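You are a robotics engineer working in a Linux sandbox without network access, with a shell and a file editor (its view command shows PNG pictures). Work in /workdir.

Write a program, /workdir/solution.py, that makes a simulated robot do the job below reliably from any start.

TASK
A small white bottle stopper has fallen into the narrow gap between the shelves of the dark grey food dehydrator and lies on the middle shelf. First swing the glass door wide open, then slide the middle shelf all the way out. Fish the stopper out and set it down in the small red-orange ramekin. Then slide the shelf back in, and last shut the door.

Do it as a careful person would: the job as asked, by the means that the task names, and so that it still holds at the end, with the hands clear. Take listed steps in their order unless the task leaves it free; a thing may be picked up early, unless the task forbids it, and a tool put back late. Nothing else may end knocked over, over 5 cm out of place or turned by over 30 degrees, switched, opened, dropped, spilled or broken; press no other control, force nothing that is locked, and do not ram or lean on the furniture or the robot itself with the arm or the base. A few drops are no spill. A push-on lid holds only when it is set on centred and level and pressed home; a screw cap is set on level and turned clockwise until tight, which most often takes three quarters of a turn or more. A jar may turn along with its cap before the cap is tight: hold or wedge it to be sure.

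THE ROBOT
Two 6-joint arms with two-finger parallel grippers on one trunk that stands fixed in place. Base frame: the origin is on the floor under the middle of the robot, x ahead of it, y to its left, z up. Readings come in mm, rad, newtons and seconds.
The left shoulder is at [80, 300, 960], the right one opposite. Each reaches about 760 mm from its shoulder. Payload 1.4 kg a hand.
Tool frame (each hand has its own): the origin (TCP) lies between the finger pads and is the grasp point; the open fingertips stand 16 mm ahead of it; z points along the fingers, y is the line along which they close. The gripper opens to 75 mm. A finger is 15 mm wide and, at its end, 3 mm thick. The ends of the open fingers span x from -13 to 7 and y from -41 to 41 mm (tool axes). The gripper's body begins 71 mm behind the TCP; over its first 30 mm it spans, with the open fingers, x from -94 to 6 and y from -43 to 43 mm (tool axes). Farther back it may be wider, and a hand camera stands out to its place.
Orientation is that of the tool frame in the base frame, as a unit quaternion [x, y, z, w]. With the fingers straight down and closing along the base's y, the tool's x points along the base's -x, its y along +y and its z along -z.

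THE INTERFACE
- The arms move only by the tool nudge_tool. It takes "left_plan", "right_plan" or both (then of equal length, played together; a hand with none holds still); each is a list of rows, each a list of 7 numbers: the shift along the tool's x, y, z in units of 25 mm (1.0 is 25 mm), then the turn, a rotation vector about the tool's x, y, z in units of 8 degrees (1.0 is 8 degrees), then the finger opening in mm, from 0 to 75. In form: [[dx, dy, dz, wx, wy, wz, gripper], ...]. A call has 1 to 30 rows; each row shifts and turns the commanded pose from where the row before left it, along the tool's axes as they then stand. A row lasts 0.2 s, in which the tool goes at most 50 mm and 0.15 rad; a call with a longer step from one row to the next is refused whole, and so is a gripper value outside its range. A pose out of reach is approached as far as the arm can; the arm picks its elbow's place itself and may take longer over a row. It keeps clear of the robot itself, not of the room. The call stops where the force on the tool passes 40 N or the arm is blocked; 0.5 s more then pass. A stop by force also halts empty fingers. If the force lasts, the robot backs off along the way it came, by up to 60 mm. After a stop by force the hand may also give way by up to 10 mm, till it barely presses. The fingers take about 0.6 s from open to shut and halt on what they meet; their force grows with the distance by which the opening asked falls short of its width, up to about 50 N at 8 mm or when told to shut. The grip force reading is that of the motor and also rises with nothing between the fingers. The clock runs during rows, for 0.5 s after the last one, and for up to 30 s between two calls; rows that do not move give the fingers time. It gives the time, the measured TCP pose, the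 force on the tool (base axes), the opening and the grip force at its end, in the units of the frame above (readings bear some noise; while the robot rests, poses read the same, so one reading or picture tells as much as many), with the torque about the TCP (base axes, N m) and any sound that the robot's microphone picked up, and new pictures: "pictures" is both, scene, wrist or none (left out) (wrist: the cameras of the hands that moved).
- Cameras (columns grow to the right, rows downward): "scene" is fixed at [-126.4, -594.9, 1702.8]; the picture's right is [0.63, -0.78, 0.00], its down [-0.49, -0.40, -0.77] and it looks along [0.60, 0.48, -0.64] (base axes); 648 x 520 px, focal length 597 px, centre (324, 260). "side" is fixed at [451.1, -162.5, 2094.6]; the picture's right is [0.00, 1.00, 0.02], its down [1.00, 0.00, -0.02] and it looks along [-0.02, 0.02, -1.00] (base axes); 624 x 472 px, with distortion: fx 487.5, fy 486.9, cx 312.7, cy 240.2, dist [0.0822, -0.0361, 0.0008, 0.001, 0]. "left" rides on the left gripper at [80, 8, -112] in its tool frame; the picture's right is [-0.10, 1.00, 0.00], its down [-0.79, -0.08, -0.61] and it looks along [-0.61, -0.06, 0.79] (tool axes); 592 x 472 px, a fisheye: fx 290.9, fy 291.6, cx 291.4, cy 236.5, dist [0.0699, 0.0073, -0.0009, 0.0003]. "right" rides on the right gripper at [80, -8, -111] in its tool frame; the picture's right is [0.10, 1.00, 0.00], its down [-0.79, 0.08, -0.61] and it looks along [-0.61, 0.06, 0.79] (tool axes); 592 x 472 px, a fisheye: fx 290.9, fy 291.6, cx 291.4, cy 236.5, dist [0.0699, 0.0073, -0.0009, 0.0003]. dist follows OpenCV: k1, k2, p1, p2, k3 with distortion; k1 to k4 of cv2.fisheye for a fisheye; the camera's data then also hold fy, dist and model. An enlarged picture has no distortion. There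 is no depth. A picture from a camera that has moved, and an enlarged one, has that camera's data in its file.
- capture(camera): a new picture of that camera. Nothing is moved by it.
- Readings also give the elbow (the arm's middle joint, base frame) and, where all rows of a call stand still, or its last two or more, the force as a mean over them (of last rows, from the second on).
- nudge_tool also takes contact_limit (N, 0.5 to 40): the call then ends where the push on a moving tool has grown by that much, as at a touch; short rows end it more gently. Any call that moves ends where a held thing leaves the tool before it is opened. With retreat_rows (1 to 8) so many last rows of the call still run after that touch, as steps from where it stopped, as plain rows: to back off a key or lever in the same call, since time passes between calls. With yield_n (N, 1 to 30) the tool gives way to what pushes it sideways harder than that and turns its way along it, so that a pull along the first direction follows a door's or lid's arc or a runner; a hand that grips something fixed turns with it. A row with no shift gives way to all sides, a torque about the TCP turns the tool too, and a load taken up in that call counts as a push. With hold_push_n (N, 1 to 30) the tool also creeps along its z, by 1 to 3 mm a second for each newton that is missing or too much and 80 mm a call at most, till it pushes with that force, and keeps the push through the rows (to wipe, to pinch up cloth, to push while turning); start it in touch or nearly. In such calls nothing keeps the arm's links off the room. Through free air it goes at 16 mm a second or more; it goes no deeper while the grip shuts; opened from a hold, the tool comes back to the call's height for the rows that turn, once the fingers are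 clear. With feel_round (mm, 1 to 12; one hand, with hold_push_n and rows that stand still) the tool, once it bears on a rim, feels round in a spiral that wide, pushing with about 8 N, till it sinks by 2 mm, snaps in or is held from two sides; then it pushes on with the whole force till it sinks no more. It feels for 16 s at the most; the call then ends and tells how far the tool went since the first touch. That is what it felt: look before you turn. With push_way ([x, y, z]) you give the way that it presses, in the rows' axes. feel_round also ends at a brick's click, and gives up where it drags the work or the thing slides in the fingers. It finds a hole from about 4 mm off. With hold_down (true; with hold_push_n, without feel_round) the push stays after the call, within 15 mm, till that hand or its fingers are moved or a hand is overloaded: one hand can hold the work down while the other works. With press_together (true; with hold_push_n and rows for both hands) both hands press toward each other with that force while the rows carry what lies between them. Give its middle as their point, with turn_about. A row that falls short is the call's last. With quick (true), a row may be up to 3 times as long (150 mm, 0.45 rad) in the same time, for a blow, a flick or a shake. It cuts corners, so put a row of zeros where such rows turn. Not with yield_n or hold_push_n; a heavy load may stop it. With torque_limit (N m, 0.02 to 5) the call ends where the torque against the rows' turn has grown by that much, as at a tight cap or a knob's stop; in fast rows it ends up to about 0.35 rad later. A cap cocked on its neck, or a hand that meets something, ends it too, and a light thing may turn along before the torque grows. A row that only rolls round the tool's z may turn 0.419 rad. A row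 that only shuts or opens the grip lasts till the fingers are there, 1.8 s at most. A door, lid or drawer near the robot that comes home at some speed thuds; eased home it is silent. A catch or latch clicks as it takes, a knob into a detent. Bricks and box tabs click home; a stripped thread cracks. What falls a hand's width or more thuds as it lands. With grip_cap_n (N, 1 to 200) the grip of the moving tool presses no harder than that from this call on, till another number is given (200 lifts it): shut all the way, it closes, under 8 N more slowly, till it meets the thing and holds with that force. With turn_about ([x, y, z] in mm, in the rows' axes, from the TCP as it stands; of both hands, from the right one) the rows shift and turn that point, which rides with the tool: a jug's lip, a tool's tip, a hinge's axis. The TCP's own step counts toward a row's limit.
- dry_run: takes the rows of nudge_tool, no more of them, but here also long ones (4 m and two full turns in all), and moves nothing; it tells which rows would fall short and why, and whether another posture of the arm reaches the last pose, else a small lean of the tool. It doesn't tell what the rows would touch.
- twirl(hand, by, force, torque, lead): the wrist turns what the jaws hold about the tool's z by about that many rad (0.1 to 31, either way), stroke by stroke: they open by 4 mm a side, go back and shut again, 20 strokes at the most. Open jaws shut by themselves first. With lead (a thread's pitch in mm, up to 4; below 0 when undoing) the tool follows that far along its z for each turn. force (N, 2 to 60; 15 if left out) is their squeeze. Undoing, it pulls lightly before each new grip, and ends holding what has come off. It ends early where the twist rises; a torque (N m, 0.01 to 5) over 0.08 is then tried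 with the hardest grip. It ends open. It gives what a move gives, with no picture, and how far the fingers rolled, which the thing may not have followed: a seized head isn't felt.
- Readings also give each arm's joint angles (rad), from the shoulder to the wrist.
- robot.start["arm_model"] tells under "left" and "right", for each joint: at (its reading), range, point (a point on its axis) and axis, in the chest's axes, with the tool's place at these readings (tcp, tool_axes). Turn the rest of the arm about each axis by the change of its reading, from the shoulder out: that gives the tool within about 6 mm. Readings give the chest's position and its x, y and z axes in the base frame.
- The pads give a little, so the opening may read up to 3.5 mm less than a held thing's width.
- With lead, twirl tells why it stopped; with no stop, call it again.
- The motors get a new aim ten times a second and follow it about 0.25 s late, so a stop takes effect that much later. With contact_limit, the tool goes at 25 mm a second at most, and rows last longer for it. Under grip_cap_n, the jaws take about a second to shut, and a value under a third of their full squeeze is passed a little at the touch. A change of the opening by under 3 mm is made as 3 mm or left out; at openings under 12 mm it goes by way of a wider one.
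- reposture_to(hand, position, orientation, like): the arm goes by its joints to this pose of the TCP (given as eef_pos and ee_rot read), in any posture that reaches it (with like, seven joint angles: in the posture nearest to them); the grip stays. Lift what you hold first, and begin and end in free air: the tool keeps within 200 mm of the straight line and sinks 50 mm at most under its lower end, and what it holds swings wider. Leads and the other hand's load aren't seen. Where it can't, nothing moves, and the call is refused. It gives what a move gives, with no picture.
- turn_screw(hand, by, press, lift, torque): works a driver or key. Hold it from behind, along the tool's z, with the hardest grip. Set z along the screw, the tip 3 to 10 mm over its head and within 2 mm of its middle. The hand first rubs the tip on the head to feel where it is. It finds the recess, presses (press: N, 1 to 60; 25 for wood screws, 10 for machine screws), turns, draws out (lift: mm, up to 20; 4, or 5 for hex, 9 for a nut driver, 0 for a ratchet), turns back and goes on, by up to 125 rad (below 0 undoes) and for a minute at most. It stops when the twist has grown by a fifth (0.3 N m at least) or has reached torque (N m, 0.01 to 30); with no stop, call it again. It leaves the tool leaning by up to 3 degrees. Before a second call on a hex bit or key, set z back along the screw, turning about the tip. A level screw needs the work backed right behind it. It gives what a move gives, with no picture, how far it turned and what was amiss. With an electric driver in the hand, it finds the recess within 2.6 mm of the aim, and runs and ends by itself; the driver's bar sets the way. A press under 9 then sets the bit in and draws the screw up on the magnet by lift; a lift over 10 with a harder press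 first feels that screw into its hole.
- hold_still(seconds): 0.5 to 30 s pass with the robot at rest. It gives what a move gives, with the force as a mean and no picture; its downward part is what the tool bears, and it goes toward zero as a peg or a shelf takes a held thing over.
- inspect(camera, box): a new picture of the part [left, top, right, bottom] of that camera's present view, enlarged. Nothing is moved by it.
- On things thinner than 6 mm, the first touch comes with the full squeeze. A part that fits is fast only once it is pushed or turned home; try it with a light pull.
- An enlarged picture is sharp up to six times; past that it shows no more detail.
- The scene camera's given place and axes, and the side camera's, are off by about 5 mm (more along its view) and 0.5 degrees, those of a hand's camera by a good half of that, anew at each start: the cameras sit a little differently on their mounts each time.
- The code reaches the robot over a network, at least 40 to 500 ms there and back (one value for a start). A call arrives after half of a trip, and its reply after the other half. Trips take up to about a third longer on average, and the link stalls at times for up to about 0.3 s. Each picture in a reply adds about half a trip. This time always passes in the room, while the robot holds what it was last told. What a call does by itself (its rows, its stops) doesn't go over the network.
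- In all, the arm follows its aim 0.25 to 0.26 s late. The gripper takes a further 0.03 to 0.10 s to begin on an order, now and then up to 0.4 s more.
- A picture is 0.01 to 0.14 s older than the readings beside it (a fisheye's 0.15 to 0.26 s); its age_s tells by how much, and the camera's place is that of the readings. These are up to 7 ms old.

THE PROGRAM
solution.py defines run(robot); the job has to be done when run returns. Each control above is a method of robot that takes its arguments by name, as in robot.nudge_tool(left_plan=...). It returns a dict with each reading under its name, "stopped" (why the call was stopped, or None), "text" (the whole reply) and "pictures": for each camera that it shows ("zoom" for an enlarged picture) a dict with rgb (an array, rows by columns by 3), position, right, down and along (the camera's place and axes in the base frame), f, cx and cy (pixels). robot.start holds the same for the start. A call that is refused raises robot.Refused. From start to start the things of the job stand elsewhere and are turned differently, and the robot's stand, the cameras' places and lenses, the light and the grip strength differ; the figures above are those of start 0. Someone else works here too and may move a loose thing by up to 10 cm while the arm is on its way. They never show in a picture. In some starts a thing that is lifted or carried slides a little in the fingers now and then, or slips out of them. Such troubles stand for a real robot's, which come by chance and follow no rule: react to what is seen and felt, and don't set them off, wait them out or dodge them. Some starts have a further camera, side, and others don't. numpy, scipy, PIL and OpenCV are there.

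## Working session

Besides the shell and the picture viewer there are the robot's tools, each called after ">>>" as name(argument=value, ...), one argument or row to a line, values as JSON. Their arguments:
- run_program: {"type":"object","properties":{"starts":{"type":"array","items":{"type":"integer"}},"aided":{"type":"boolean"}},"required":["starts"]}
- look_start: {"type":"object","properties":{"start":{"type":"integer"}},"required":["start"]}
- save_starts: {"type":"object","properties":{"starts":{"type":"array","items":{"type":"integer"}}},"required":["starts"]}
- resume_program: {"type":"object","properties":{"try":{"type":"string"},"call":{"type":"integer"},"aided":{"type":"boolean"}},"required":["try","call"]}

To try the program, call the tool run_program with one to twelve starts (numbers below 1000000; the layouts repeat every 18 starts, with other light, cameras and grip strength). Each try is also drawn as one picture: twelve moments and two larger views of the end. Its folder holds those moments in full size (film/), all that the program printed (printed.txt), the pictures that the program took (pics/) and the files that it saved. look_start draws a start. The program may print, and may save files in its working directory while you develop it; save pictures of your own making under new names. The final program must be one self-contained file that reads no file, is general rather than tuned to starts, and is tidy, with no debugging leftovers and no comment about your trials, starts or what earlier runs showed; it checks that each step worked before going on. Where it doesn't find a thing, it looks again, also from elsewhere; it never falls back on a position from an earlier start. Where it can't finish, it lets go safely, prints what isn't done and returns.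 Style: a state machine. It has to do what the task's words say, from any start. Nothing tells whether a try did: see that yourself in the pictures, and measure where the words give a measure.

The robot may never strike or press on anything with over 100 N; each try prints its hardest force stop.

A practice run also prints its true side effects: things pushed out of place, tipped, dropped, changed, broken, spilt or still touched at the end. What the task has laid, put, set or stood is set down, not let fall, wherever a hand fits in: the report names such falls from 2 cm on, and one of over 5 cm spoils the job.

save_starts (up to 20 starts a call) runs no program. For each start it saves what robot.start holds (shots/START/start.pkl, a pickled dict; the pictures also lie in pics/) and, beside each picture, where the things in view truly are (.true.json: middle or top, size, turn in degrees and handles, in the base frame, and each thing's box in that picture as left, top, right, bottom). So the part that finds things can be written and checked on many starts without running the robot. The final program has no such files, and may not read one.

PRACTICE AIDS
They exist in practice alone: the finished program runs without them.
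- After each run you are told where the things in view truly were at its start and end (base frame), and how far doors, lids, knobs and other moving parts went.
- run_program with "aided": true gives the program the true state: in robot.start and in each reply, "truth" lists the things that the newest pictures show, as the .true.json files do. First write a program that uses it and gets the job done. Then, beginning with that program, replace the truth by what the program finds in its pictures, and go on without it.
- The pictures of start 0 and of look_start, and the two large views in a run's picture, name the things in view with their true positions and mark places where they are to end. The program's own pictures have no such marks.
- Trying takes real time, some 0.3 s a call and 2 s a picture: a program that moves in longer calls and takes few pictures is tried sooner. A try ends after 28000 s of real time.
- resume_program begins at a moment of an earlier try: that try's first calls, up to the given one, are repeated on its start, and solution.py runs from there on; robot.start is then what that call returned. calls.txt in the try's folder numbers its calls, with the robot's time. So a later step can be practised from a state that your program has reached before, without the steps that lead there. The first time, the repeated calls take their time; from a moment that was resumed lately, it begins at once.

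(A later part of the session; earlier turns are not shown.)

View /tmp/m0.png

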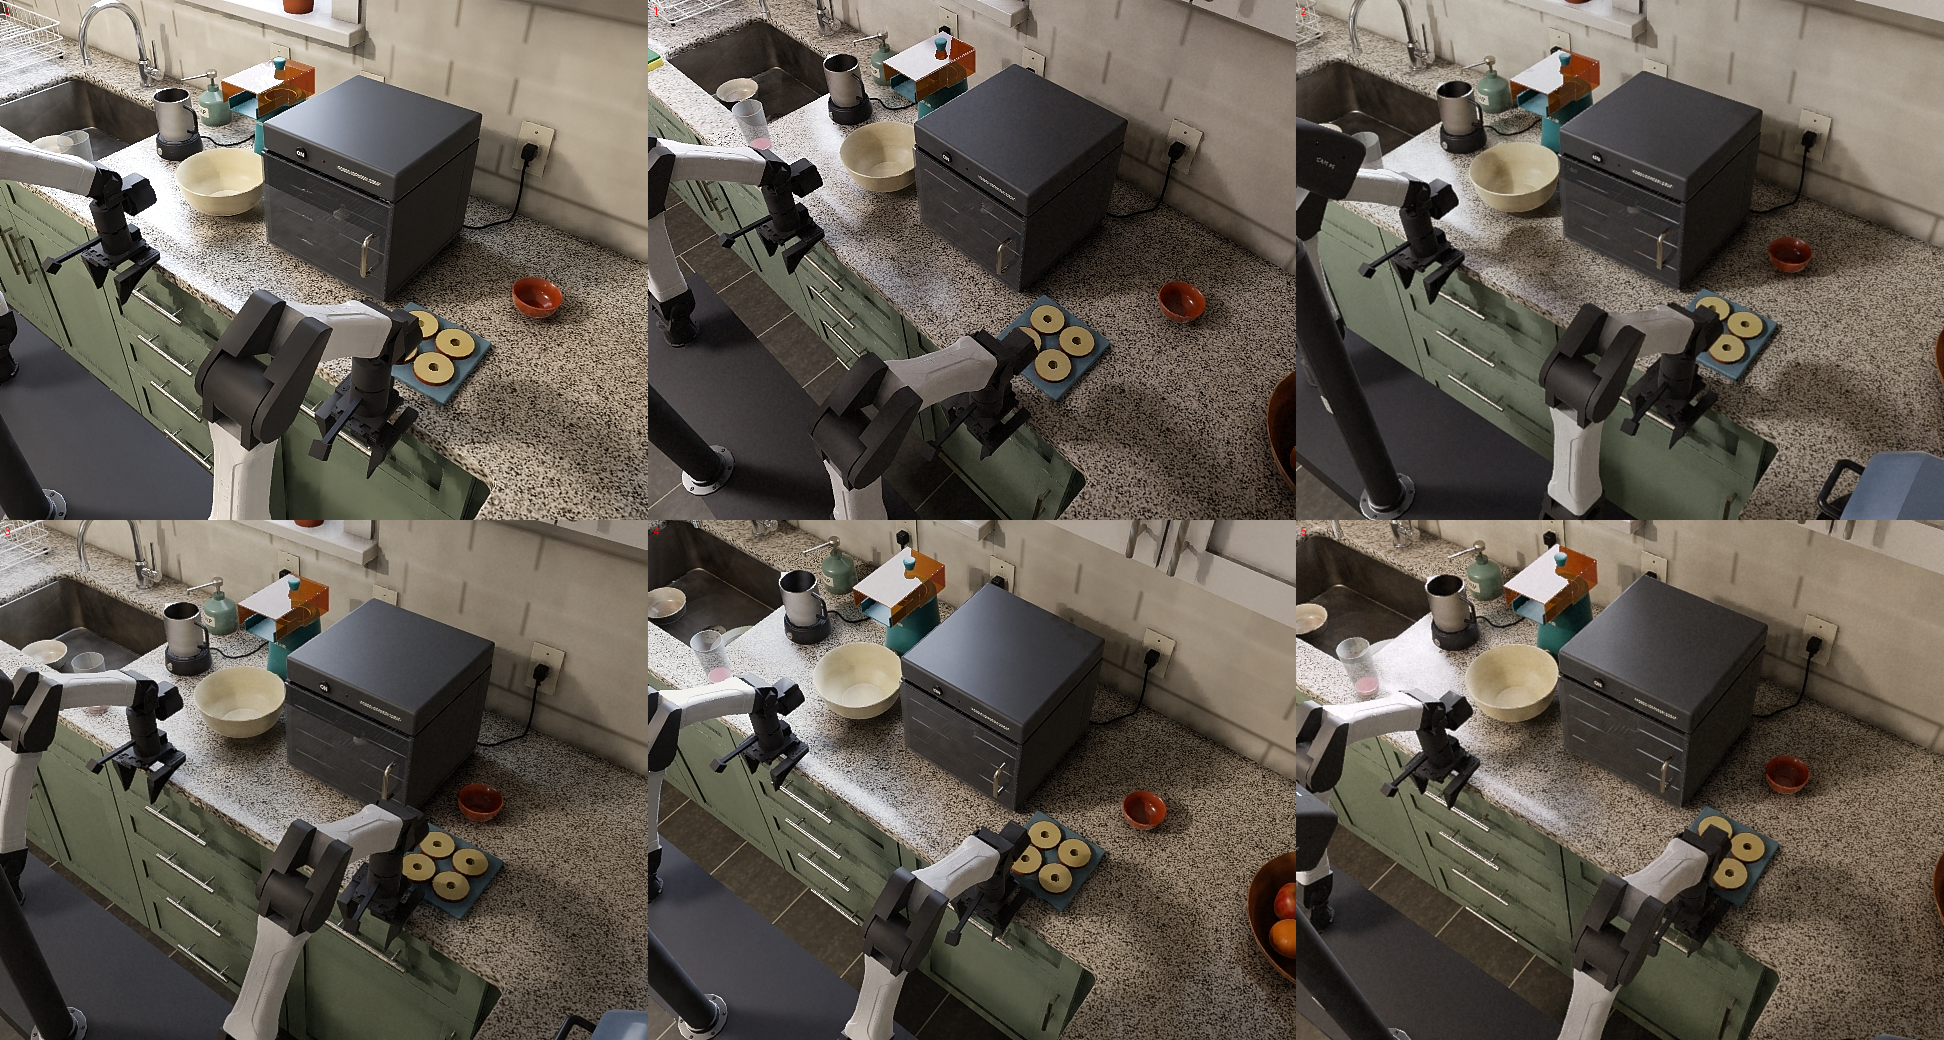

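View /tmp/m1.png

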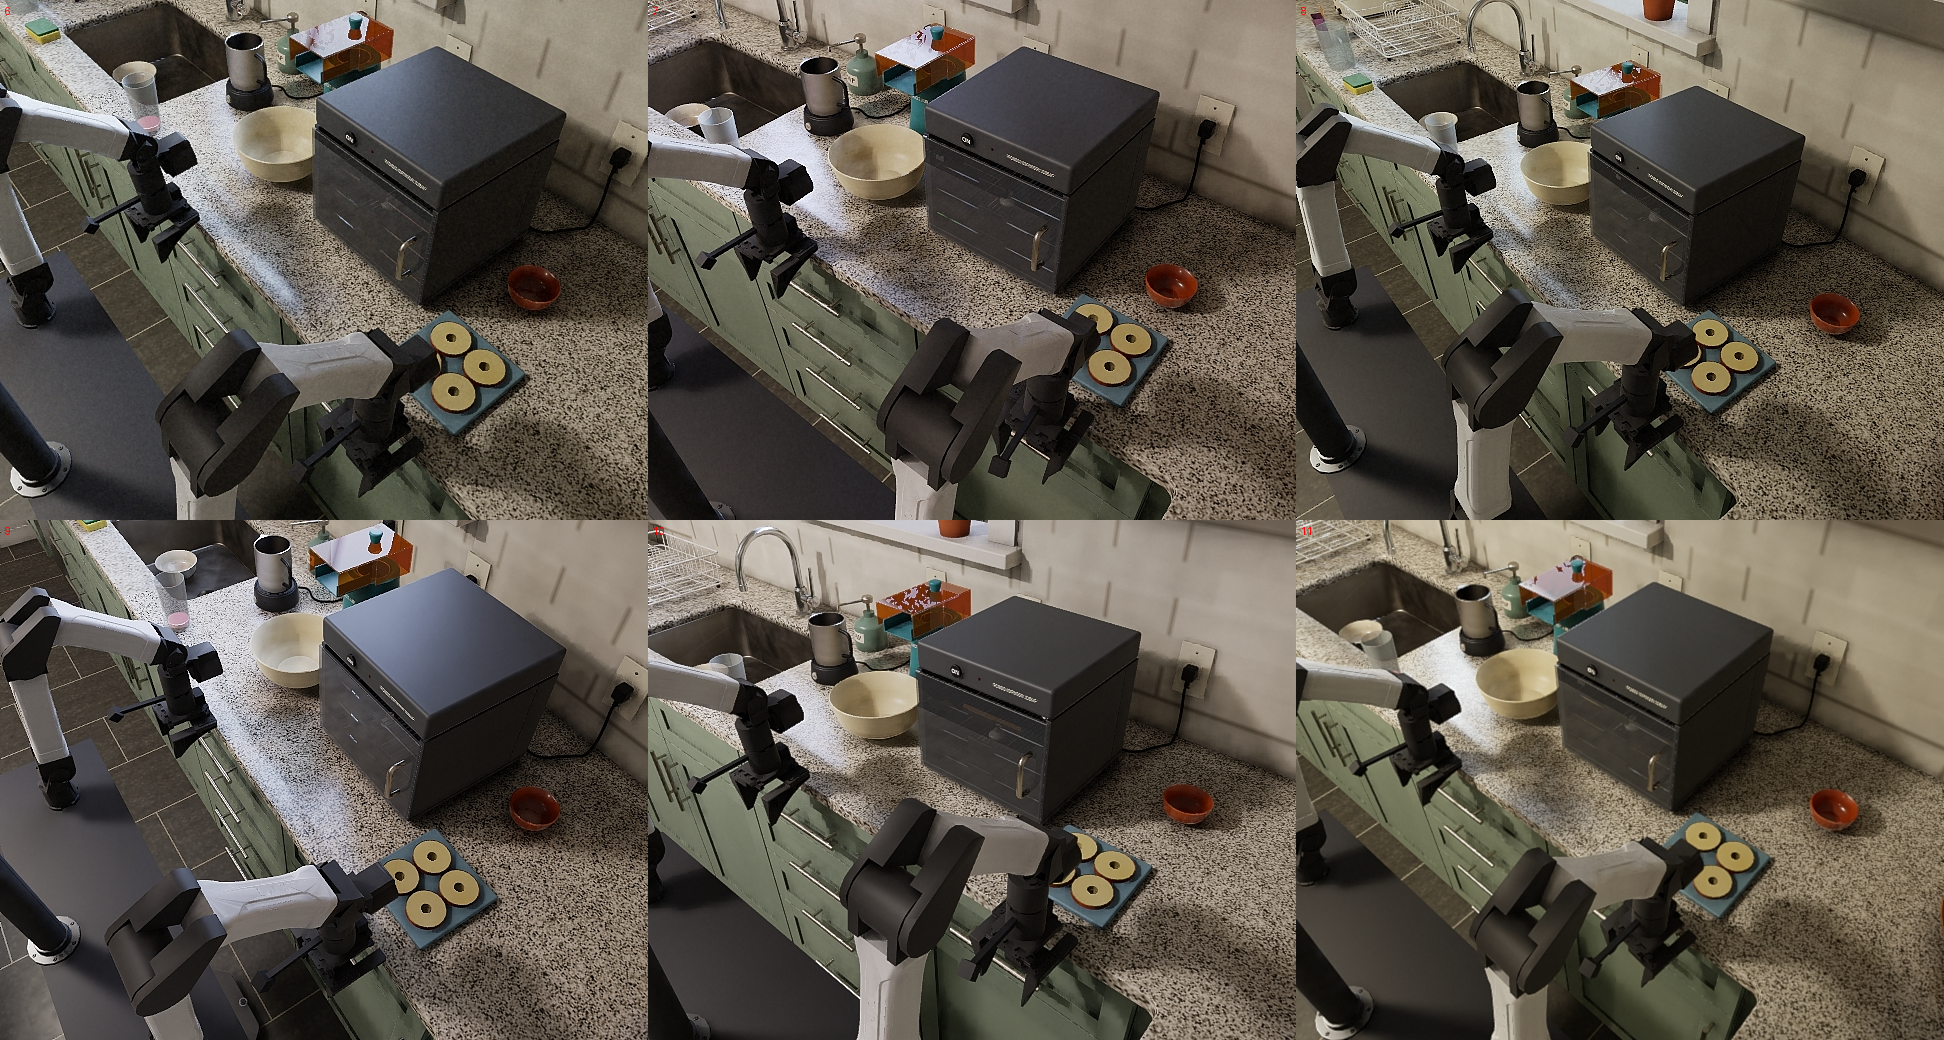

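View /tmp/m2.png

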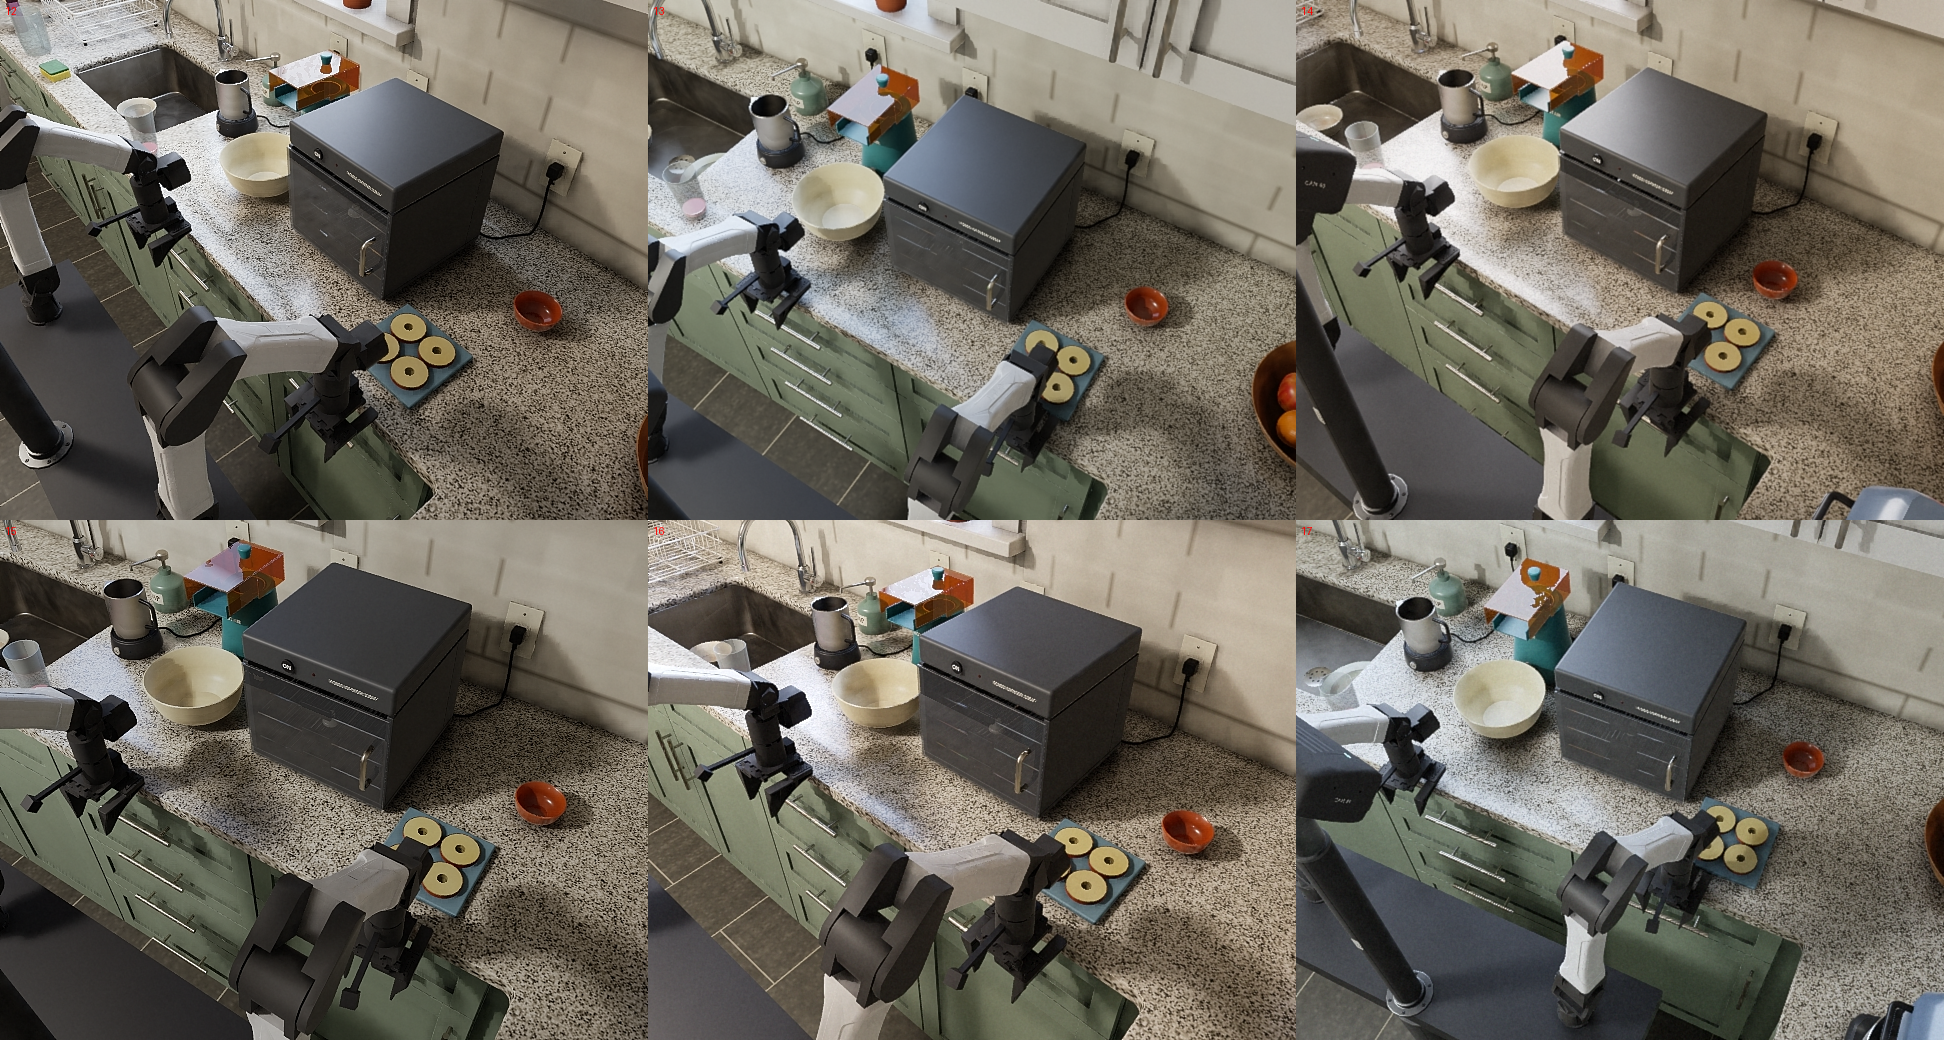

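```bash
cd /workdir; cat > /tmp/tab.py <<'E'
import json,pickle,glob,sys
for s in map(int,sys.argv[1:]):
    T={}
    for f in glob.glob(f'shots/{s}/pics/*.true.json'):
        for t in json.load(open(f))['things']: T.setdefault(t['name'],t)
    st=pickle.load(open(f'shots/{s}/start.pkl','rb'))
    d=T['dehydrator door'];m=T['middle drying tray'];b=T.get('bottle stopper',{});r=T.get('ramekin',{})
    print(s,list(st['pictures']),st['pictures']['scene']['position'],st['chest position'],st['left_eef_pos'])
    print('  door',d['centre'],d['handles'],d['pivot'],d['axis'],d['now'],d['shut_open'])
    print('  tray',m['centre'],m['handles'],m['axis'],m['now'],m['shut_open'])
    print('  stop',b.get('centre'),b.get('size'),b.get('tilt'),' ram',r.get('centre'),r.get('size'))
    print('  others',[(k,v['centre'][:2]) for k,v in T.items() if 'size' in v and k not in('apple ring','ramekin','bottle stopper')])
E
python3 /tmp/tab.py $(seq 0 17)
```

```text
0 ['scene', 'right', 'left', 'side'] [-126.4 -594.9 1702.8] [0.1, -0.1, 960.0] [305.4, 300.1, 885.1]
  door [586.0, -24.0, 1034.0] [[556.0, -140.0, 1034.0]] [587.0, 128.0, 914.0] [0.0, 0.0, -1.0] 0.0 [0.0, 110.0]
  tray [711.0, -20.0, 1024.0] [[598.0, -20.0, 1032.0]] [-1.0, 0.0, 0.0] 0.0 [0.0, 180.0]
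  stop [647.0, -20.0, 1038.0] [32.0, 32.0, 24.0] 0  ram [761.0, -391.0, 935.0] [90.0, 88.0, 43.0]
  others [('blue fruit board', [542.0, -290.0]), ('popcorn bowl', [642.0, 310.0]), ('smoothie glass', [480.0, 630.0]), ('strawberry', [-19.0, -594.0])]
1 ['scene', 'right', 'left', 'side'] [  32.9 -580.1 1857.1] [0.1, -0.2, 959.9] [308.0, 301.3, 885.3]
  door [586.0, -24.0, 1034.0] [[556.0, -140.0, 1034.0]] [587.0, 128.0, 914.0] [0.0, 0.0, -1.0] 0.0 [0.0, 110.0]
  tray [711.0, -20.0, 1024.0] [[598.0, -20.0, 1032.0]] [-1.0, 0.0, 0.0] 0.0 [0.0, 180.0]
  stop [647.0, -20.0, 1038.0] [32.0, 32.0, 24.0] 0  ram [785.0, -424.0, 935.0] [90.0, 88.0, 43.0]
  others [('blue fruit board', [542.0, -290.0]), ('popcorn bowl', [642.0, 310.0]), ('smoothie glass', [480.0, 630.0]), ('strawberry', [-19.0, -594.0])]
2 ['scene', 'right', 'left', 'side'] [-315.1 -672.4 1947.5] [-0.1, 0.0, 960.1] [305.8, 300.6, 885.4]
  door [586.0, -24.0, 1034.0] [[556.0, -140.0, 1034.0]] [587.0, 128.0, 914.0] [0.0, 0.0, -1.0] 0.0 [0.0, 110.0]
  tray [711.0, -20.0, 1024.0] [[598.0, -20.0, 1032.0]] [-1.0, 0.0, 0.0] 0.0 [0.0, 180.0]
  stop [647.0, -20.0, 1038.0] [32.0, 32.0, 24.0] 0  ram [796.0, -313.0, 935.0] [90.0, 88.0, 43.0]
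  others [('blue fruit board', [542.0, -290.0]), ('popcorn bowl', [642.0, 310.0]), ('smoothie glass', [480.0, 630.0])]
3 ['scene', 'right', 'left', 'side'] [-233.4 -679.8 1948.2] [-0.2, 0.1, 959.9] [399.7, 298.8, 892.7]
  door [636.0, -74.0, 1034.0] [[606.0, -190.0, 1034.0]] [637.0, 78.0, 914.0] [0.0, 0.0, -1.0] 0.0 [0.0, 110.0]
  tray [761.0, -70.0, 1024.0] [[648.0, -70.0, 1032.0]] [-1.0, 0.0, 0.0] 0.0 [0.0, 180.0]
  stop [697.0, -70.0, 1038.0] [32.0, 32.0, 24.0] 0  ram [767.0, -318.0, 935.0] [90.0, 88.0, 43.0]
  others [('blue fruit board', [592.0, -340.0]), ('popcorn bowl', [692.0, 260.0]), ('smoothie glass', [530.0, 580.0])]
4 ['scene', 'right', 'left', 'side'] [ -97.  -642.4 2183.9] [-0.1, -0.1, 960.0] [397.8, 299.7, 886.4]
  door [636.0, -74.0, 1034.0] [[606.0, -190.0, 1034.0]] [637.0, 78.0, 914.0] [0.0, 0.0, -1.0] 0.0 [0.0, 110.0]
  tray [761.0, -70.0, 1024.0] [[648.0, -70.0, 1032.0]] [-1.0, 0.0, 0.0] 0.0 [0.0, 180.0]
  stop [697.0, -70.0, 1038.0] [32.0, 32.0, 24.0] 0  ram [795.0, -441.0, 935.0] [90.0, 88.0, 43.0]
  others [('blue fruit board', [592.0, -340.0]), ('popcorn bowl', [692.0, 260.0]), ('smoothie glass', [530.0, 580.0]), ('kernel measuring cup', [792.0, 120.0])]
5 ['scene', 'right', 'left', 'side'] [-145.  -560.8 2112. ] [0.1, 0.1, 959.9] [396.9, 298.2, 885.8]
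  door [636.0, -24.0, 1034.0] [[606.0, -140.0, 1034.0]] [637.0, 128.0, 914.0] [0.0, 0.0, -1.0] 0.0 [0.0, 110.0]
  tray [761.0, -20.0, 1024.0] [[648.0, -20.0, 1032.0]] [-1.0, 0.0, 0.0] 0.0 [0.0, 180.0]
  stop [697.0, -20.0, 1038.0] [32.0, 32.0, 24.0] 0  ram [823.0, -312.0, 935.0] [90.0, 88.0, 43.0]
  others [('blue fruit board', [592.0, -290.0]), ('popcorn bowl', [692.0, 310.0]), ('smoothie glass', [530.0, 630.0]), ('kernel measuring cup', [792.0, 170.0])]
6 ['scene', 'right', 'left', 'side'] [  45.2 -575.2 1746.2] [0.0, -0.0, 960.0] [301.9, 300.1, 885.7]
  door [586.0, -24.0, 1034.0] [[556.0, -140.0, 1034.0]] [587.0, 128.0, 914.0] [0.0, 0.0, -1.0] 0.0 [0.0, 110.0]
  tray [711.0, -20.0, 1024.0] [[598.0, -20.0, 1032.0]] [-1.0, 0.0, 0.0] 0.0 [0.0, 180.0]
  stop [647.0, -20.0, 1038.0] [32.0, 32.0, 24.0] 0  ram [762.0, -275.0, 935.0] [90.0, 88.0, 43.0]
  others [('blue fruit board', [542.0, -290.0]), ('popcorn bowl', [642.0, 310.0]), ('smoothie glass', [480.0, 630.0])]
7 ['scene', 'right', 'left', 'side'] [ -93.7 -514.3 1736.6] [-0.0, 0.1, 960.1] [305.9, 300.6, 885.1]
  door [586.0, -24.0, 1034.0] [[556.0, -140.0, 1034.0]] [587.0, 128.0, 914.0] [0.0, 0.0, -1.0] 0.0 [0.0, 110.0]
  tray [711.0, -20.0, 1024.0] [[598.0, -20.0, 1032.0]] [-1.0, 0.0, 0.0] 0.0 [0.0, 180.0]
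  stop [647.0, -20.0, 1038.0] [32.0, 32.0, 24.0] 0  ram [718.0, -327.0, 935.0] [90.0, 88.0, 43.0]
  others [('blue fruit board', [542.0, -290.0]), ('popcorn bowl', [642.0, 310.0]), ('smoothie glass', [480.0, 630.0])]
8 ['scene', 'right', 'left', 'side'] [   7.3 -689.9 1719.2] [-0.0, 0.1, 960.0] [306.3, 300.0, 885.5]
  door [586.0, -24.0, 1034.0] [[556.0, -140.0, 1034.0]] [587.0, 128.0, 914.0] [0.0, 0.0, -1.0] 0.0 [0.0, 110.0]
  tray [711.0, -20.0, 1024.0] [[598.0, -20.0, 1032.0]] [-1.0, 0.0, 0.0] 0.0 [0.0, 180.0]
  stop [647.0, -20.0, 1038.0] [32.0, 32.0, 24.0] 0  ram [785.0, -376.0, 935.0] [90.0, 88.0, 43.0]
  others [('blue fruit board', [542.0, -290.0]), ('popcorn bowl', [642.0, 310.0]), ('smoothie glass', [480.0, 630.0]), ('strawberry', [-19.0, -594.0])]
9 ['scene', 'right', 'left', 'side'] [ 145.1 -586.4 1803.6] [-0.0, 0.0, 960.0] [305.6, 299.2, 883.8]
  door [586.0, -24.0, 1034.0] [[556.0, -140.0, 1034.0]] [587.0, 128.0, 914.0] [0.0, 0.0, -1.0] 0.0 [0.0, 110.0]
  tray [711.0, -20.0, 1024.0] [[598.0, -20.0, 1032.0]] [-1.0, 0.0, 0.0] 0.0 [0.0, 180.0]
  stop [647.0, -20.0, 1038.0] [32.0, 32.0, 24.0] 0  ram [793.0, -282.0, 935.0] [90.0, 88.0, 43.0]
  others [('blue fruit board', [542.0, -290.0]), ('popcorn bowl', [642.0, 310.0]), ('smoothie glass', [480.0, 630.0]), ('berry bowl', [-30.0, -600.0])]
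10 ['scene', 'right', 'left', 'side'] [-124.9 -598.5 1657.6] [0.1, -0.2, 959.8] [302.3, 300.5, 892.3]
  door [586.0, -24.0, 1034.0] [[556.0, -140.0, 1034.0]] [587.0, 128.0, 914.0] [0.0, 0.0, -1.0] 0.0 [0.0, 110.0]
  tray [711.0, -20.0, 1024.0] [[598.0, -20.0, 1032.0]] [-1.0, 0.0, 0.0] 0.0 [0.0, 180.0]
  stop [647.0, -20.0, 1038.0] [32.0, 32.0, 24.0] 0  ram [791.0, -356.0, 935.0] [90.0, 88.0, 43.0]
  others [('blue fruit board', [542.0, -290.0]), ('popcorn bowl', [642.0, 310.0]), ('smoothie glass', [480.0, 630.0])]
11 ['scene', 'right', 'left', 'side'] [ -49.  -586.7 1796.4] [0.1, -0.1, 959.9] [306.8, 302.2, 885.3]
  door [586.0, -24.0, 1034.0] [[556.0, -140.0, 1034.0]] [587.0, 128.0, 914.0] [0.0, 0.0, -1.0] 0.0 [0.0, 110.0]
  tray [711.0, -20.0, 1024.0] [[598.0, -20.0, 1032.0]] [-1.0, 0.0, 0.0] 0.0 [0.0, 180.0]
  stop [647.0, -20.0, 1038.0] [32.0, 32.0, 24.0] 0  ram [785.0, -412.0, 935.0] [90.0, 88.0, 43.0]
  others [('blue fruit board', [542.0, -290.0]), ('popcorn bowl', [642.0, 310.0]), ('smoothie glass', [480.0, 630.0])]
12 ['scene', 'right', 'left', 'side'] [  23.2 -669.9 1763.5] [-0.1, 0.2, 960.1] [304.9, 301.4, 887.5]
  door [586.0, -24.0, 1034.0] [[556.0, -140.0, 1034.0]] [587.0, 128.0, 914.0] [0.0, 0.0, -1.0] 0.0 [0.0, 110.0]
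  tray [711.0, -20.0, 1024.0] [[598.0, -20.0, 1032.0]] [-1.0, 0.0, 0.0] 0.0 [0.0, 180.0]
  stop [647.0, -20.0, 1038.0] [32.0, 32.0, 24.0] 0  ram [788.0, -390.0, 935.0] [90.0, 88.0, 43.0]
  others [('blue fruit board', [542.0, -290.0]), ('popcorn bowl', [642.0, 310.0]), ('smoothie glass', [480.0, 630.0]), ('strawberry', [-19.0, -594.0])]
13 ['scene', 'right', 'left', 'side'] [-105.1 -541.8 2177.3] [0.0, -0.1, 960.1] [398.4, 301.5, 886.7]
  door [636.0, -24.0, 1034.0] [[606.0, -140.0, 1034.0]] [637.0, 128.0, 914.0] [0.0, 0.0, -1.0] 0.0 [0.0, 110.0]
  tray [761.0, -20.0, 1024.0] [[648.0, -20.0, 1032.0]] [-1.0, 0.0, 0.0] 0.0 [0.0, 180.0]
  stop [697.0, -20.0, 1038.0] [32.0, 32.0, 24.0] 0  ram [815.0, -399.0, 935.0] [90.0, 88.0, 43.0]
  others [('blue fruit board', [592.0, -290.0]), ('popcorn bowl', [692.0, 310.0]), ('smoothie glass', [530.0, 630.0]), ('kernel measuring cup', [792.0, 170.0])]
14 ['scene', 'right', 'left', 'side'] [-270.9 -657.2 1996.6] [-0.1, -0.0, 960.1] [302.6, 302.3, 889.5]
  door [586.0, -24.0, 1034.0] [[556.0, -140.0, 1034.0]] [587.0, 128.0, 914.0] [0.0, 0.0, -1.0] 0.0 [0.0, 110.0]
  tray [711.0, -20.0, 1024.0] [[598.0, -20.0, 1032.0]] [-1.0, 0.0, 0.0] 0.0 [0.0, 180.0]
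  stop [647.0, -20.0, 1038.0] [32.0, 32.0, 24.0] 0  ram [725.0, -314.0, 935.0] [90.0, 88.0, 43.0]
  others [('blue fruit board', [542.0, -290.0]), ('popcorn bowl', [642.0, 310.0]), ('smoothie glass', [480.0, 630.0])]
15 ['scene', 'right', 'left', 'side'] [-107.4 -480.9 1807. ] [0.1, -0.1, 960.0] [306.6, 299.9, 884.7]
  door [586.0, -24.0, 1034.0] [[556.0, -140.0, 1034.0]] [587.0, 128.0, 914.0] [0.0, 0.0, -1.0] 0.0 [0.0, 110.0]
  tray [711.0, -20.0, 1024.0] [[598.0, -20.0, 1032.0]] [-1.0, 0.0, 0.0] 0.0 [0.0, 180.0]
  stop [647.0, -20.0, 1038.0] [32.0, 32.0, 24.0] 0  ram [739.0, -407.0, 935.0] [90.0, 88.0, 43.0]
  others [('blue fruit board', [542.0, -290.0]), ('popcorn bowl', [642.0, 310.0]), ('smoothie glass', [480.0, 630.0]), ('berry bowl', [-30.0, -600.0])]
16 ['scene', 'right', 'left', 'side'] [  -6.2 -595.8 1710.3] [0.2, 0.2, 959.9] [398.2, 303.5, 885.1]
  door [686.0, -24.0, 1034.0] [[656.0, -140.0, 1034.0]] [687.0, 128.0, 914.0] [0.0, 0.0, -1.0] 0.0 [0.0, 110.0]
  tray [811.0, -20.0, 1024.0] [[698.0, -20.0, 1032.0]] [-1.0, 0.0, 0.0] 0.0 [0.0, 180.0]
  stop [747.0, -20.0, 1038.0] [32.0, 32.0, 24.0] 0  ram [816.0, -400.0, 935.0] [90.0, 88.0, 43.0]
  others [('blue fruit board', [642.0, -290.0]), ('popcorn bowl', [742.0, 310.0]), ('smoothie glass', [580.0, 630.0])]
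17 ['scene', 'right', 'left', 'side'] [-300.5 -562.1 2186.2] [0.1, -0.1, 959.9] [298.1, 246.5, 884.4]
  door [536.0, -174.0, 1034.0] [[506.0, -290.0, 1034.0]] [537.0, -22.0, 914.0] [0.0, 0.0, -1.0] 0.0 [0.0, 110.0]
  tray [661.0, -170.0, 1024.0] [[548.0, -170.0, 1032.0]] [-1.0, 0.0, 0.0] 0.0 [0.0, 180.0]
  stop [597.0, -170.0, 1038.0] [32.0, 32.0, 24.0] 0  ram [743.0, -518.0, 935.0] [90.0, 88.0, 43.0]
  others [('blue fruit board', [492.0, -440.0]), ('smoothie glass', [430.0, 480.0]), ('popcorn bowl', [592.0, 160.0])]
```

```bash
mkdir -p /workdir/dev; cd /workdir; cat > dev/base.py <<'E'
import numpy as np, cv2, json, pickle
from scipy.spatial.transform import Rotation as Rot
np.set_printoptions(precision=1, suppress=True, linewidth=200)

def tool_axes(heading, pitch, roll=0.0):
    """heading: deg left of +x; pitch: deg below level; roll about tool z"""
    level = np.array([[0, 0, 1], [0, 1, 0], [-1, 0, 0]], float)
    return (Rot.from_euler('ZY', [heading, pitch], degrees=True).as_matrix() @ level
            @ Rot.from_euler('z', roll, degrees=True).as_matrix())

def rows_between(p, R, p1, R1, grip, step=25., turn=6.):
    rv = Rot.from_matrix(R.T @ R1).as_rotvec()
    n = max(1, int(np.ceil(max(np.linalg.norm(p1-p)/step, np.degrees(np.linalg.norm(rv))/turn))))
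    rows = []
    for i in range(n):
        Ri = R @ Rot.from_rotvec(rv*i/n).as_matrix()
        rows.append([*(Ri.T @ (p1-p)/n/25), *(np.degrees(rv)/n/8), grip])
    return [[float(v) for v in r] for r in rows]

def pose(r, h):
    return np.array(r[h+'_eef_pos'], float), Rot.from_quat(r[h+'_ee_rot']).as_matrix()
E
cat > dev/e1.py <<'E'
def run(robot):
    import os
    print(os.getcwd(), os.listdir('.'))
    r = robot.start
    print(r.keys())
    z = robot.inspect(camera='scene', box=[250,130,400,310]); print({k:v for k,v in z['pictures']['zoom'].items() if k!='rgb'}); print(z['text'])
    z = robot.inspect(camera='scene', box=[490,260,590,340])
    z = robot.inspect(camera='side', box=[280,260,480,360])
    cmd = {h: pose(r,h) for h in ('left','right')}
    def go(h, p, R, g=75, **kw):
        p=np.array(p,float)
        rows = rows_between(*cmd[h], p, R, g)
        r = robot.nudge_tool(**{h+'_plan':rows}, **kw)
        cmd[h]=(p,R)
        q,Q = pose(r,h)
        print(h,'t',r['time'],'cmd',p,'err',q-p,np.degrees(Rot.from_matrix(Q@R.T).as_rotvec()),r['stopped'],r[h+'_contact_force'],r[h+'_joint angles'])
        return r
    r=go('right',[305,-300,1030],tool_axes(0,80)); print(r['text'])
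    go('left',[305,300,1030],tool_axes(0,80))
    go('left',[300,500,1150],tool_axes(40,50),pictures='both')
    go('right',[430,-170,1060],tool_axes(15,40),pictures='both')
    go('right',[430,-170,1060],tool_axes(15,40))
    go('right',[430,-170,1060],tool_axes(15,40))
    go('right',[480,-140,1034],tool_axes(0,30),pictures='both')
    go('right',[480,-40,1040],tool_axes(10,35),pictures='both')
    z = robot.inspect(camera='right', box=[150,100,450,340]); print({k:v for k,v in z['pictures']['zoom'].items() if k!='rgb'})
    r=go('right',[480,-40,1040],tool_axes(10,35),g=0,pictures='wrist');print(r['text'])
    print(robot.dry_run(right_plan=[[0,0,4,0,0,0,0]]*4)['text'])
E
cat dev/base.py dev/e1.py > solution.py
```

```text
(no output)
```

>>> run_program(
  starts=[0],
  aided=true,
)

```text
start 0: the program ran to its end; ended at 23 s after 14 calls; force stops 0; side effects: none; picture: runs/002_start0/film.png
truly, at the start (base frame, mm): dehydrator door middle [586.0, -24.0, 1034.0], turned to 0.0 degrees (shut 0.0, open 110.0); middle drying tray middle [711.0, -20.0, 1024.0], slid to 0.0 (shut 0.0, open 180.0); bottle stopper middle [647.0, -20.0, 1038.0], turned 90.0 degrees; ramekin middle [761.0, -391.0, 935.0], turned 144.0 degrees; apple ring middle [506.0, -326.0, 928.0], turned -90.0 degrees; apple ring middle [506.0, -254.0, 928.0], turned -90.0 degrees; blue fruit board middle [542.0, -290.0, 919.0], turned -90.0 degrees; apple ring middle [578.0, -326.0, 928.0], turned -90.0 degrees; apple ring middle [578.0, -254.0, 928.0], turned -90.0 degrees; linen chest top drawer middle [607.0, 296.0, 768.0], slid to 0.0 (shut 0.0, open 400.0); bowl cabinet drawer middle [608.0, -221.0, 769.0], slid to 0.0 (shut 0.0, open 400.0); popcorn bowl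 middle [642.0, 310.0, 960.0], turned -90.0 degrees; smoothie glass middle [480.0, 630.0, 979.0], turned 90.0 degrees; linen chest second drawer middle [607.0, 296.0, 603.0], slid to -0.0 (shut 0.0, open 400.0); strawberry middle [-19.0, -594.0, 934.0], turned 46.0 degrees
truly, at the end (base frame, mm): dehydrator door middle [586.0, -24.0, 1034.0], turned to 0.0 degrees (shut 0.0, open 110.0); middle drying tray middle [711.0, -20.0, 1024.0], slid to 0.0 (shut 0.0, open 180.0); bottle stopper middle [647.0, -20.0, 1038.0], turned 90.0 degrees; ramekin middle [761.0, -391.0, 935.0], turned 144.0 degrees; dehydrator power key middle [589.0, 30.0, 1171.0], slid to -0.0 (shut 0.0, open 3.0); apple ring middle [506.0, -254.0, 928.0], turned -90.0 degrees; top drying tray middle [711.0, -20.0, 1084.0], slid to 0.0 (shut 0.0, open 180.0); bottom drying tray middle [711.0, -20.0, 964.0], slid to 0.0 (shut 0.0, open 180.0); apple ring middle [578.0, -254.0, 928.0], turned -90.0 degrees; blue fruit board middle [542.0, -290.0, 919.0], turned -90.0 degrees; smoothie glass middle [480.0, 630.0, 979.0], turned 90.0 degrees; food dehydrator middle [742.0, -20.0, 1056.0], turned -90.0 degrees; apple ring middle [506.0, -326.0, 928.0], turned -90.0 degrees; apple ring middle [578.0, -326.0, 928.0], turned -90.0 degrees; bowl cabinet drawer middle [608.0, -221.0, 769.0], slid to 0.0 (shut 0.0, open 400.0); kernel measuring cup middle [742.0, 170.0, 942.0], turned -90.0 degrees
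truly, parts that move: dehydrator door turns from 0 (shut) to 110 (open) degrees: 0 at the start, 0 to 0 on the way, 0 at the end; middle drying tray slides from 0 (shut) to 180 (open) mm: 0 at the start, 0 to 0 on the way, 0 at the end; linen chest top drawer slides from 0 (shut) to 400 (open) mm: 0 at the start, 0 to 0 on the way, 0 at the end; bowl cabinet drawer slides from 0 (shut) to 400 (open) mm: 0 at the start, 0 to 0 on the way, 0 at the end; linen chest second drawer slides from 0 (shut) to 400 (open) mm: -0 at the start, -0 to -0 on the way, -0 at the end; stand mixer beater turns from 0 (shut) to 180 (open) degrees: 0 at the start, 0 to 0 on the way, 0 at the end; dehydrator power key slides from 0 (shut) to 3 (open) mm: -0 at the start, -0 to -0 on the way, -0 at the end; frother start key slides from 0 (shut) to 3 (open) mm: -0 at the start, -0 to -0 on the way, -0 at the end
ol's z of: [2.094, -2.094]
chest position: [0.1, -0.1, 960.0]
chest axes: [[1.0, 0.0, 0.0], [0.0, 1.0, 0.0], [0.0, 0.0, 1.0]]
left t 6.3 cmd [ 305.  300. 1030.] err [-0.7  0.9 -4.9] [-0.2  0.9  0.1] None [-1.7, 0.1, -3.8] [-0.005, -0.068, 0.0, 1.696, 1.356, 1.567, -0.003]
left t 9.3 cmd [ 300.  500. 1150.] err [-1.6  1.1 -0.7] [ 0.2  0.7 -0.1] None [-1.2, -1.5, -0.7] [-0.696, -0.14, 0.0, 1.358, 1.232, 1.578, -0.007]
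right t 12.4 cmd [ 430. -170. 1060.] err [ 0.5 -1.1  4.4] [ 0.1 -0.3  0. ] None [-0.8, -2.6, 1.2] [0.36, -0.133, 0.0, 1.824, 0.574, 1.646, 0.063]
right t 14.0 cmd [ 430. -170. 1060.] err [ 0.4 -1.   4.3] [ 0.1 -0.3  0. ] None [0.2, -1.3, 1.8] [0.36, -0.133, 0.0, 1.824, 0.574, 1.646, 0.063]
right t 15.1 cmd [ 430. -170. 1060.] err [ 0.4 -0.9  4.2] [ 0.1 -0.3  0. ] None [0.6, -0.6, 2.0] [0.36, -0.133, 0.0, 1.824, 0.574, 1.646, 0.063]
right t 16.8 cmd [ 480. -140. 1034.] err [-1.1 -2.2  4.3] [ 0.  -0.4  0.2] None [-0.9, -2.0, 2.0] [0.489, 0.009, 0.0, 1.902, 0.232, 1.988, 0.257]
right t 19.1 cmd [ 480.  -40. 1040.] err [ 0.7 -1.3  1. ] [ 0.1 -0.6 -0.4] None [-2.7, -3.4, -2.7] [0.66, 0.236, 0.0, 1.576, 0.419, 1.972, 0.293]
{'position': array([ 347.3,  -72. , 1037. ]), 'right': array([-0.2,  1. , -0.1]), 'down': array([-0.1,  0.1,  1. ]), 'along': array([1. , 0.2, 0.1]), 'f': 500.0, 'cx': 276.1, 'cy': 331.5, 'age_s': 0.19}
right t 21.7 cmd [ 480.  -40. 1040.] err [0.5 0.  0.9] [ 0.2 -0.5  0.1] None [-2.6, -3.2, -1.2] [0.66, 0.236, 0.0, 1.576, 0.419, 1.963, 0.291]
time: 21.7
left_eef_pos: [298.4, 501.5, 1149.6]
left_ee_rot: [-0.319, 0.885, 0.121, 0.317]
left_contact_force: [-0.6, -1.3, -0.3]
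left_mean force: [-0.51, -1.31, -1.37]
left_ft_torque: [-0.01, 0.07, 0.03]
left_opening: 75.1
left_grip_force: 0.1
left_joint angles: [-0.696, -0.14, 0.0, 1.356, 1.232, 1.578, -0.007]
left_elbow: [47.0, 289.1, 1221.1]
right_eef_pos: [480.5, -40.0, 1040.9]
right_ee_rot: [-0.077, 0.882, 0.042, 0.464]
right_contact_force: [-2.6, -3.2, -1.2]
right_mean force: [-2.39, -2.06, -1.41]
right_ft_torque: [0.01, -0.03, -0.01]
right_opening: 0.0
right_grip_force: 38.5
right_joint angles: [0.66, 0.236, 0.0, 1.576, 0.419, 1.963, 0.291]
right_elbow: [124.0, -249.9, 1217.2]
right joints allow a turn about the tool's z of: [1.745, -2.443]
chest position: [0.1, -0.1, 960.0]
chest axes: [[1.0, 0.0, 0.0], [0.0, 1.0, 0.0], [0.0, 0.0, 1.0]]
right hand would fall short: row 3, 4 (row 3: the arm is stretched; short by 45.0 mm and 0.0 rad; no clear posture reaches the last pose from here)
```

```bash
cd /workdir; ls -R runs/002_start0; cat runs/002_start0/calls.txt; head -50 runs/002_start0/printed.txt
```

```text
runs/002_start0:
calls.txt
film
film.png
pics
printed.txt
solution.py

runs/002_start0/film:
00_0s.png
01_6s.png
02_6s.png
03_9s.png
04_9s.png
05_12s.png
06_12s.png
07_17s.png
08_17s.png
09_19s.png
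10_19s.png
11_23s.png

runs/002_start0/pics:
000_left.json
000_left.png
000_right.json
000_right.png
000_scene.json
000_scene.png
000_side.json
000_side.png
001_zoom.json
001_zoom.png
002_zoom.json
002_zoom.png
003_zoom.json
003_zoom.png
007_left.json
007_left.png
007_scene.json
007_scene.png
008_right.json
008_right.png
008_scene.json
008_scene.png
011_right.json
011_right.png
011_scene.json
011_scene.png
012_right.json
012_right.png
012_scene.json
012_scene.png
013_zoom.json
013_zoom.png
014_right.json
014_right.png
1 0.2 s inspect
2 1.1 s inspect
3 1.7 s inspect
4 4.1 s nudge_tool
5 6.3 s nudge_tool
6 9.3 s nudge_tool
7 12.4 s nudge_tool
8 14.0 s nudge_tool
9 15.1 s nudge_tool
10 16.8 s nudge_tool
11 19.1 s nudge_tool
12 20.0 s inspect
13 21.7 s nudge_tool
14 22.3 s dry_run
/workdir/runs/002_start0 ['.link', 'solution.py', 'printed.txt', 'pics']
dict_keys(['stopped', 'text', 'time', 'left_eef_pos', 'left_ee_rot', 'left_contact_force', 'left_ft_torque', 'left_opening', 'left_grip_force', 'left_joint angles', 'left_elbow', 'right_eef_pos', 'right_ee_rot', 'right_contact_force', 'right_ft_torque', 'right_opening', 'right_grip_force', 'right_joint angles', 'right_elbow', 'chest position', 'chest axes', 'truth', 'pictures', 'arm_model'])
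{'position': array([-126.4, -594.9, 1702.8]), 'right': array([ 0.6, -0.8,  0. ]), 'down': array([-0.5, -0.4, -0.8]), 'along': array([ 0.6,  0.5, -0.6]), 'f': 1725.9, 'cx': 321.1, 'cy': 375.6, 'age_s': 0.122}
2.89 times; it has an f, cx and cy of its own
right t 4.1 cmd [ 305. -300. 1030.] err [-2.   0.  -3.2] [0.  0.6 0. ] None [-2.8, 0.0, -3.8] [0.0, -0.077, 0.0, 1.698, 1.358, 1.571, 0.0]
time: 4.1
left_eef_pos: [305.4, 300.2, 885.1]
left_ee_rot: [-0.001, 1.0, -0.003, 0.0]
left_contact_force: [-0.1, 0.1, -1.1]
left_ft_torque: [-0.01, -0.04, 0.02]
left_opening: 75.1
left_grip_force: 0.1
left_joint angles: [-0.005, 0.138, 0.0, 2.065, 0.941, 1.564, -0.003]
left_elbow: [116.1, 300.0, 1220.8]
right_eef_pos: [303.0, -300.0, 1026.8]
right_ee_rot: [0.0, 0.997, 0.0, 0.082]
right_contact_force: [-2.8, 0.0, -3.8]
right_ft_torque: [-0.05, -0.03, 0.01]
right_opening: 75.1
right_grip_force: 0.0
right_joint angles: [0.0, -0.077, 0.0, 1.698, 1.358, 1.571, 0.0]
right_elbow: [60.0, -300.0, 1223.0]
right joints allow a turn about the tool's z of: [2.094, -2.094]
chest position: [0.1, -0.1, 960.0]
chest axes: [[1.0, 0.0, 0.0], [0.0, 1.0, 0.0], [0.0, 0.0, 1.0]]
left t 6.3 cmd [ 305.  300. 1030.] err [-0.7  0.9 -4.9] [-0.2  0.9  0.1] None [-1.7, 0.1, -3.8] [-0.005, -0.068, 0.0, 1.696, 1.356, 1.567, -0.003]
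left t 9.3 cmd [ 300.  500. 1150.] err [-1.6  1.1 -0.7] [ 0.2  0.7 -0.1] None [-1.2, -1.5, -0.7] [-0.696, -0.14, 0.0, 1.358, 1.232, 1.578, -0.007]
right t 12.4 cmd [ 430. -170. 1060.] err [ 0.5 -1.1  4.4] [ 0.1 -0.3  0. ] None [-0.8, -2.6, 1.2] [0.36, -0.133, 0.0, 1.824, 0.574, 1.646, 0.063]
right t 14.0 cmd [ 430. -170. 1060.] err [ 0.4 -1.   4.3] [ 0.1 -0.3  0. ] None [0.2, -1.3, 1.8] [0.36, -0.133, 0.0, 1.824, 0.574, 1.646, 0.063]
right t 15.1 cmd [ 430. -170. 1060.] err [ 0.4 -0.9  4.2] [ 0.1 -0.3  0. ] None [0.6, -0.6, 2.0] [0.36, -0.133, 0.0, 1.824, 0.574, 1.646, 0.063]
right t 16.8 cmd [ 480. -140. 1034.] err [-1.1 -2.2  4.3] [ 0.  -0.4  0.2] None [-0.9, -2.0, 2.0] [0.489, 0.009, 0.0, 1.902, 0.232, 1.988, 0.257]
right t 19.1 cmd [ 480.  -40. 1040.] err [ 0.7 -1.3  1. ] [ 0.1 -0.6 -0.4] None [-2.7, -3.4, -2.7] [0.66, 0.236, 0.0, 1.576, 0.419, 1.972, 0.293]
{'position': array([ 347.3,  -72. , 1037. ]), 'right': array([-0.2,  1. , -0.1]), 'down': array([-0.1,  0.1,  1. ]), 'along': array([1. , 0.2, 0.1]), 'f': 500.0, 'cx': 276.1, 'cy': 331.5, 'age_s': 0.19}
right t 21.7 cmd [ 480.  -40. 1040.] err [0.5 0.  0.9] [ 0.2 -0.5  0.1] None [-2.6, -3.2, -1.2] [0.66, 0.236, 0.0, 1.576, 0.419, 1.963, 0.291]
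time: 21.7
left_eef_pos: [298.4, 501.5, 1149.6]
left_ee_rot: [-0.319, 0.885, 0.121, 0.317]
left_contact_force: [-0.6, -1.3, -0.3]
left_mean force: [-0.51, -1.31, -1.37]
left_ft_torque: [-0.01, 0.07, 0.03]
left_opening: 75.1
left_grip_force: 0.1
left_joint angles: [-0.696, -0.14, 0.0, 1.356, 1.232, 1.578, -0.007]
left_elbow: [47.0, 289.1, 1221.1]
right_eef_pos: [480.5, -40.0, 1040.9]
right_ee_rot: [-0.077, 0.882, 0.042, 0.464]
right_contact_force: [-2.6, -3.2, -1.2]
right_mean force: [-2.39, -2.06, -1.41]
right_ft_torque: [0.01, -0.03, -0.01]
right_opening: 0.0
```

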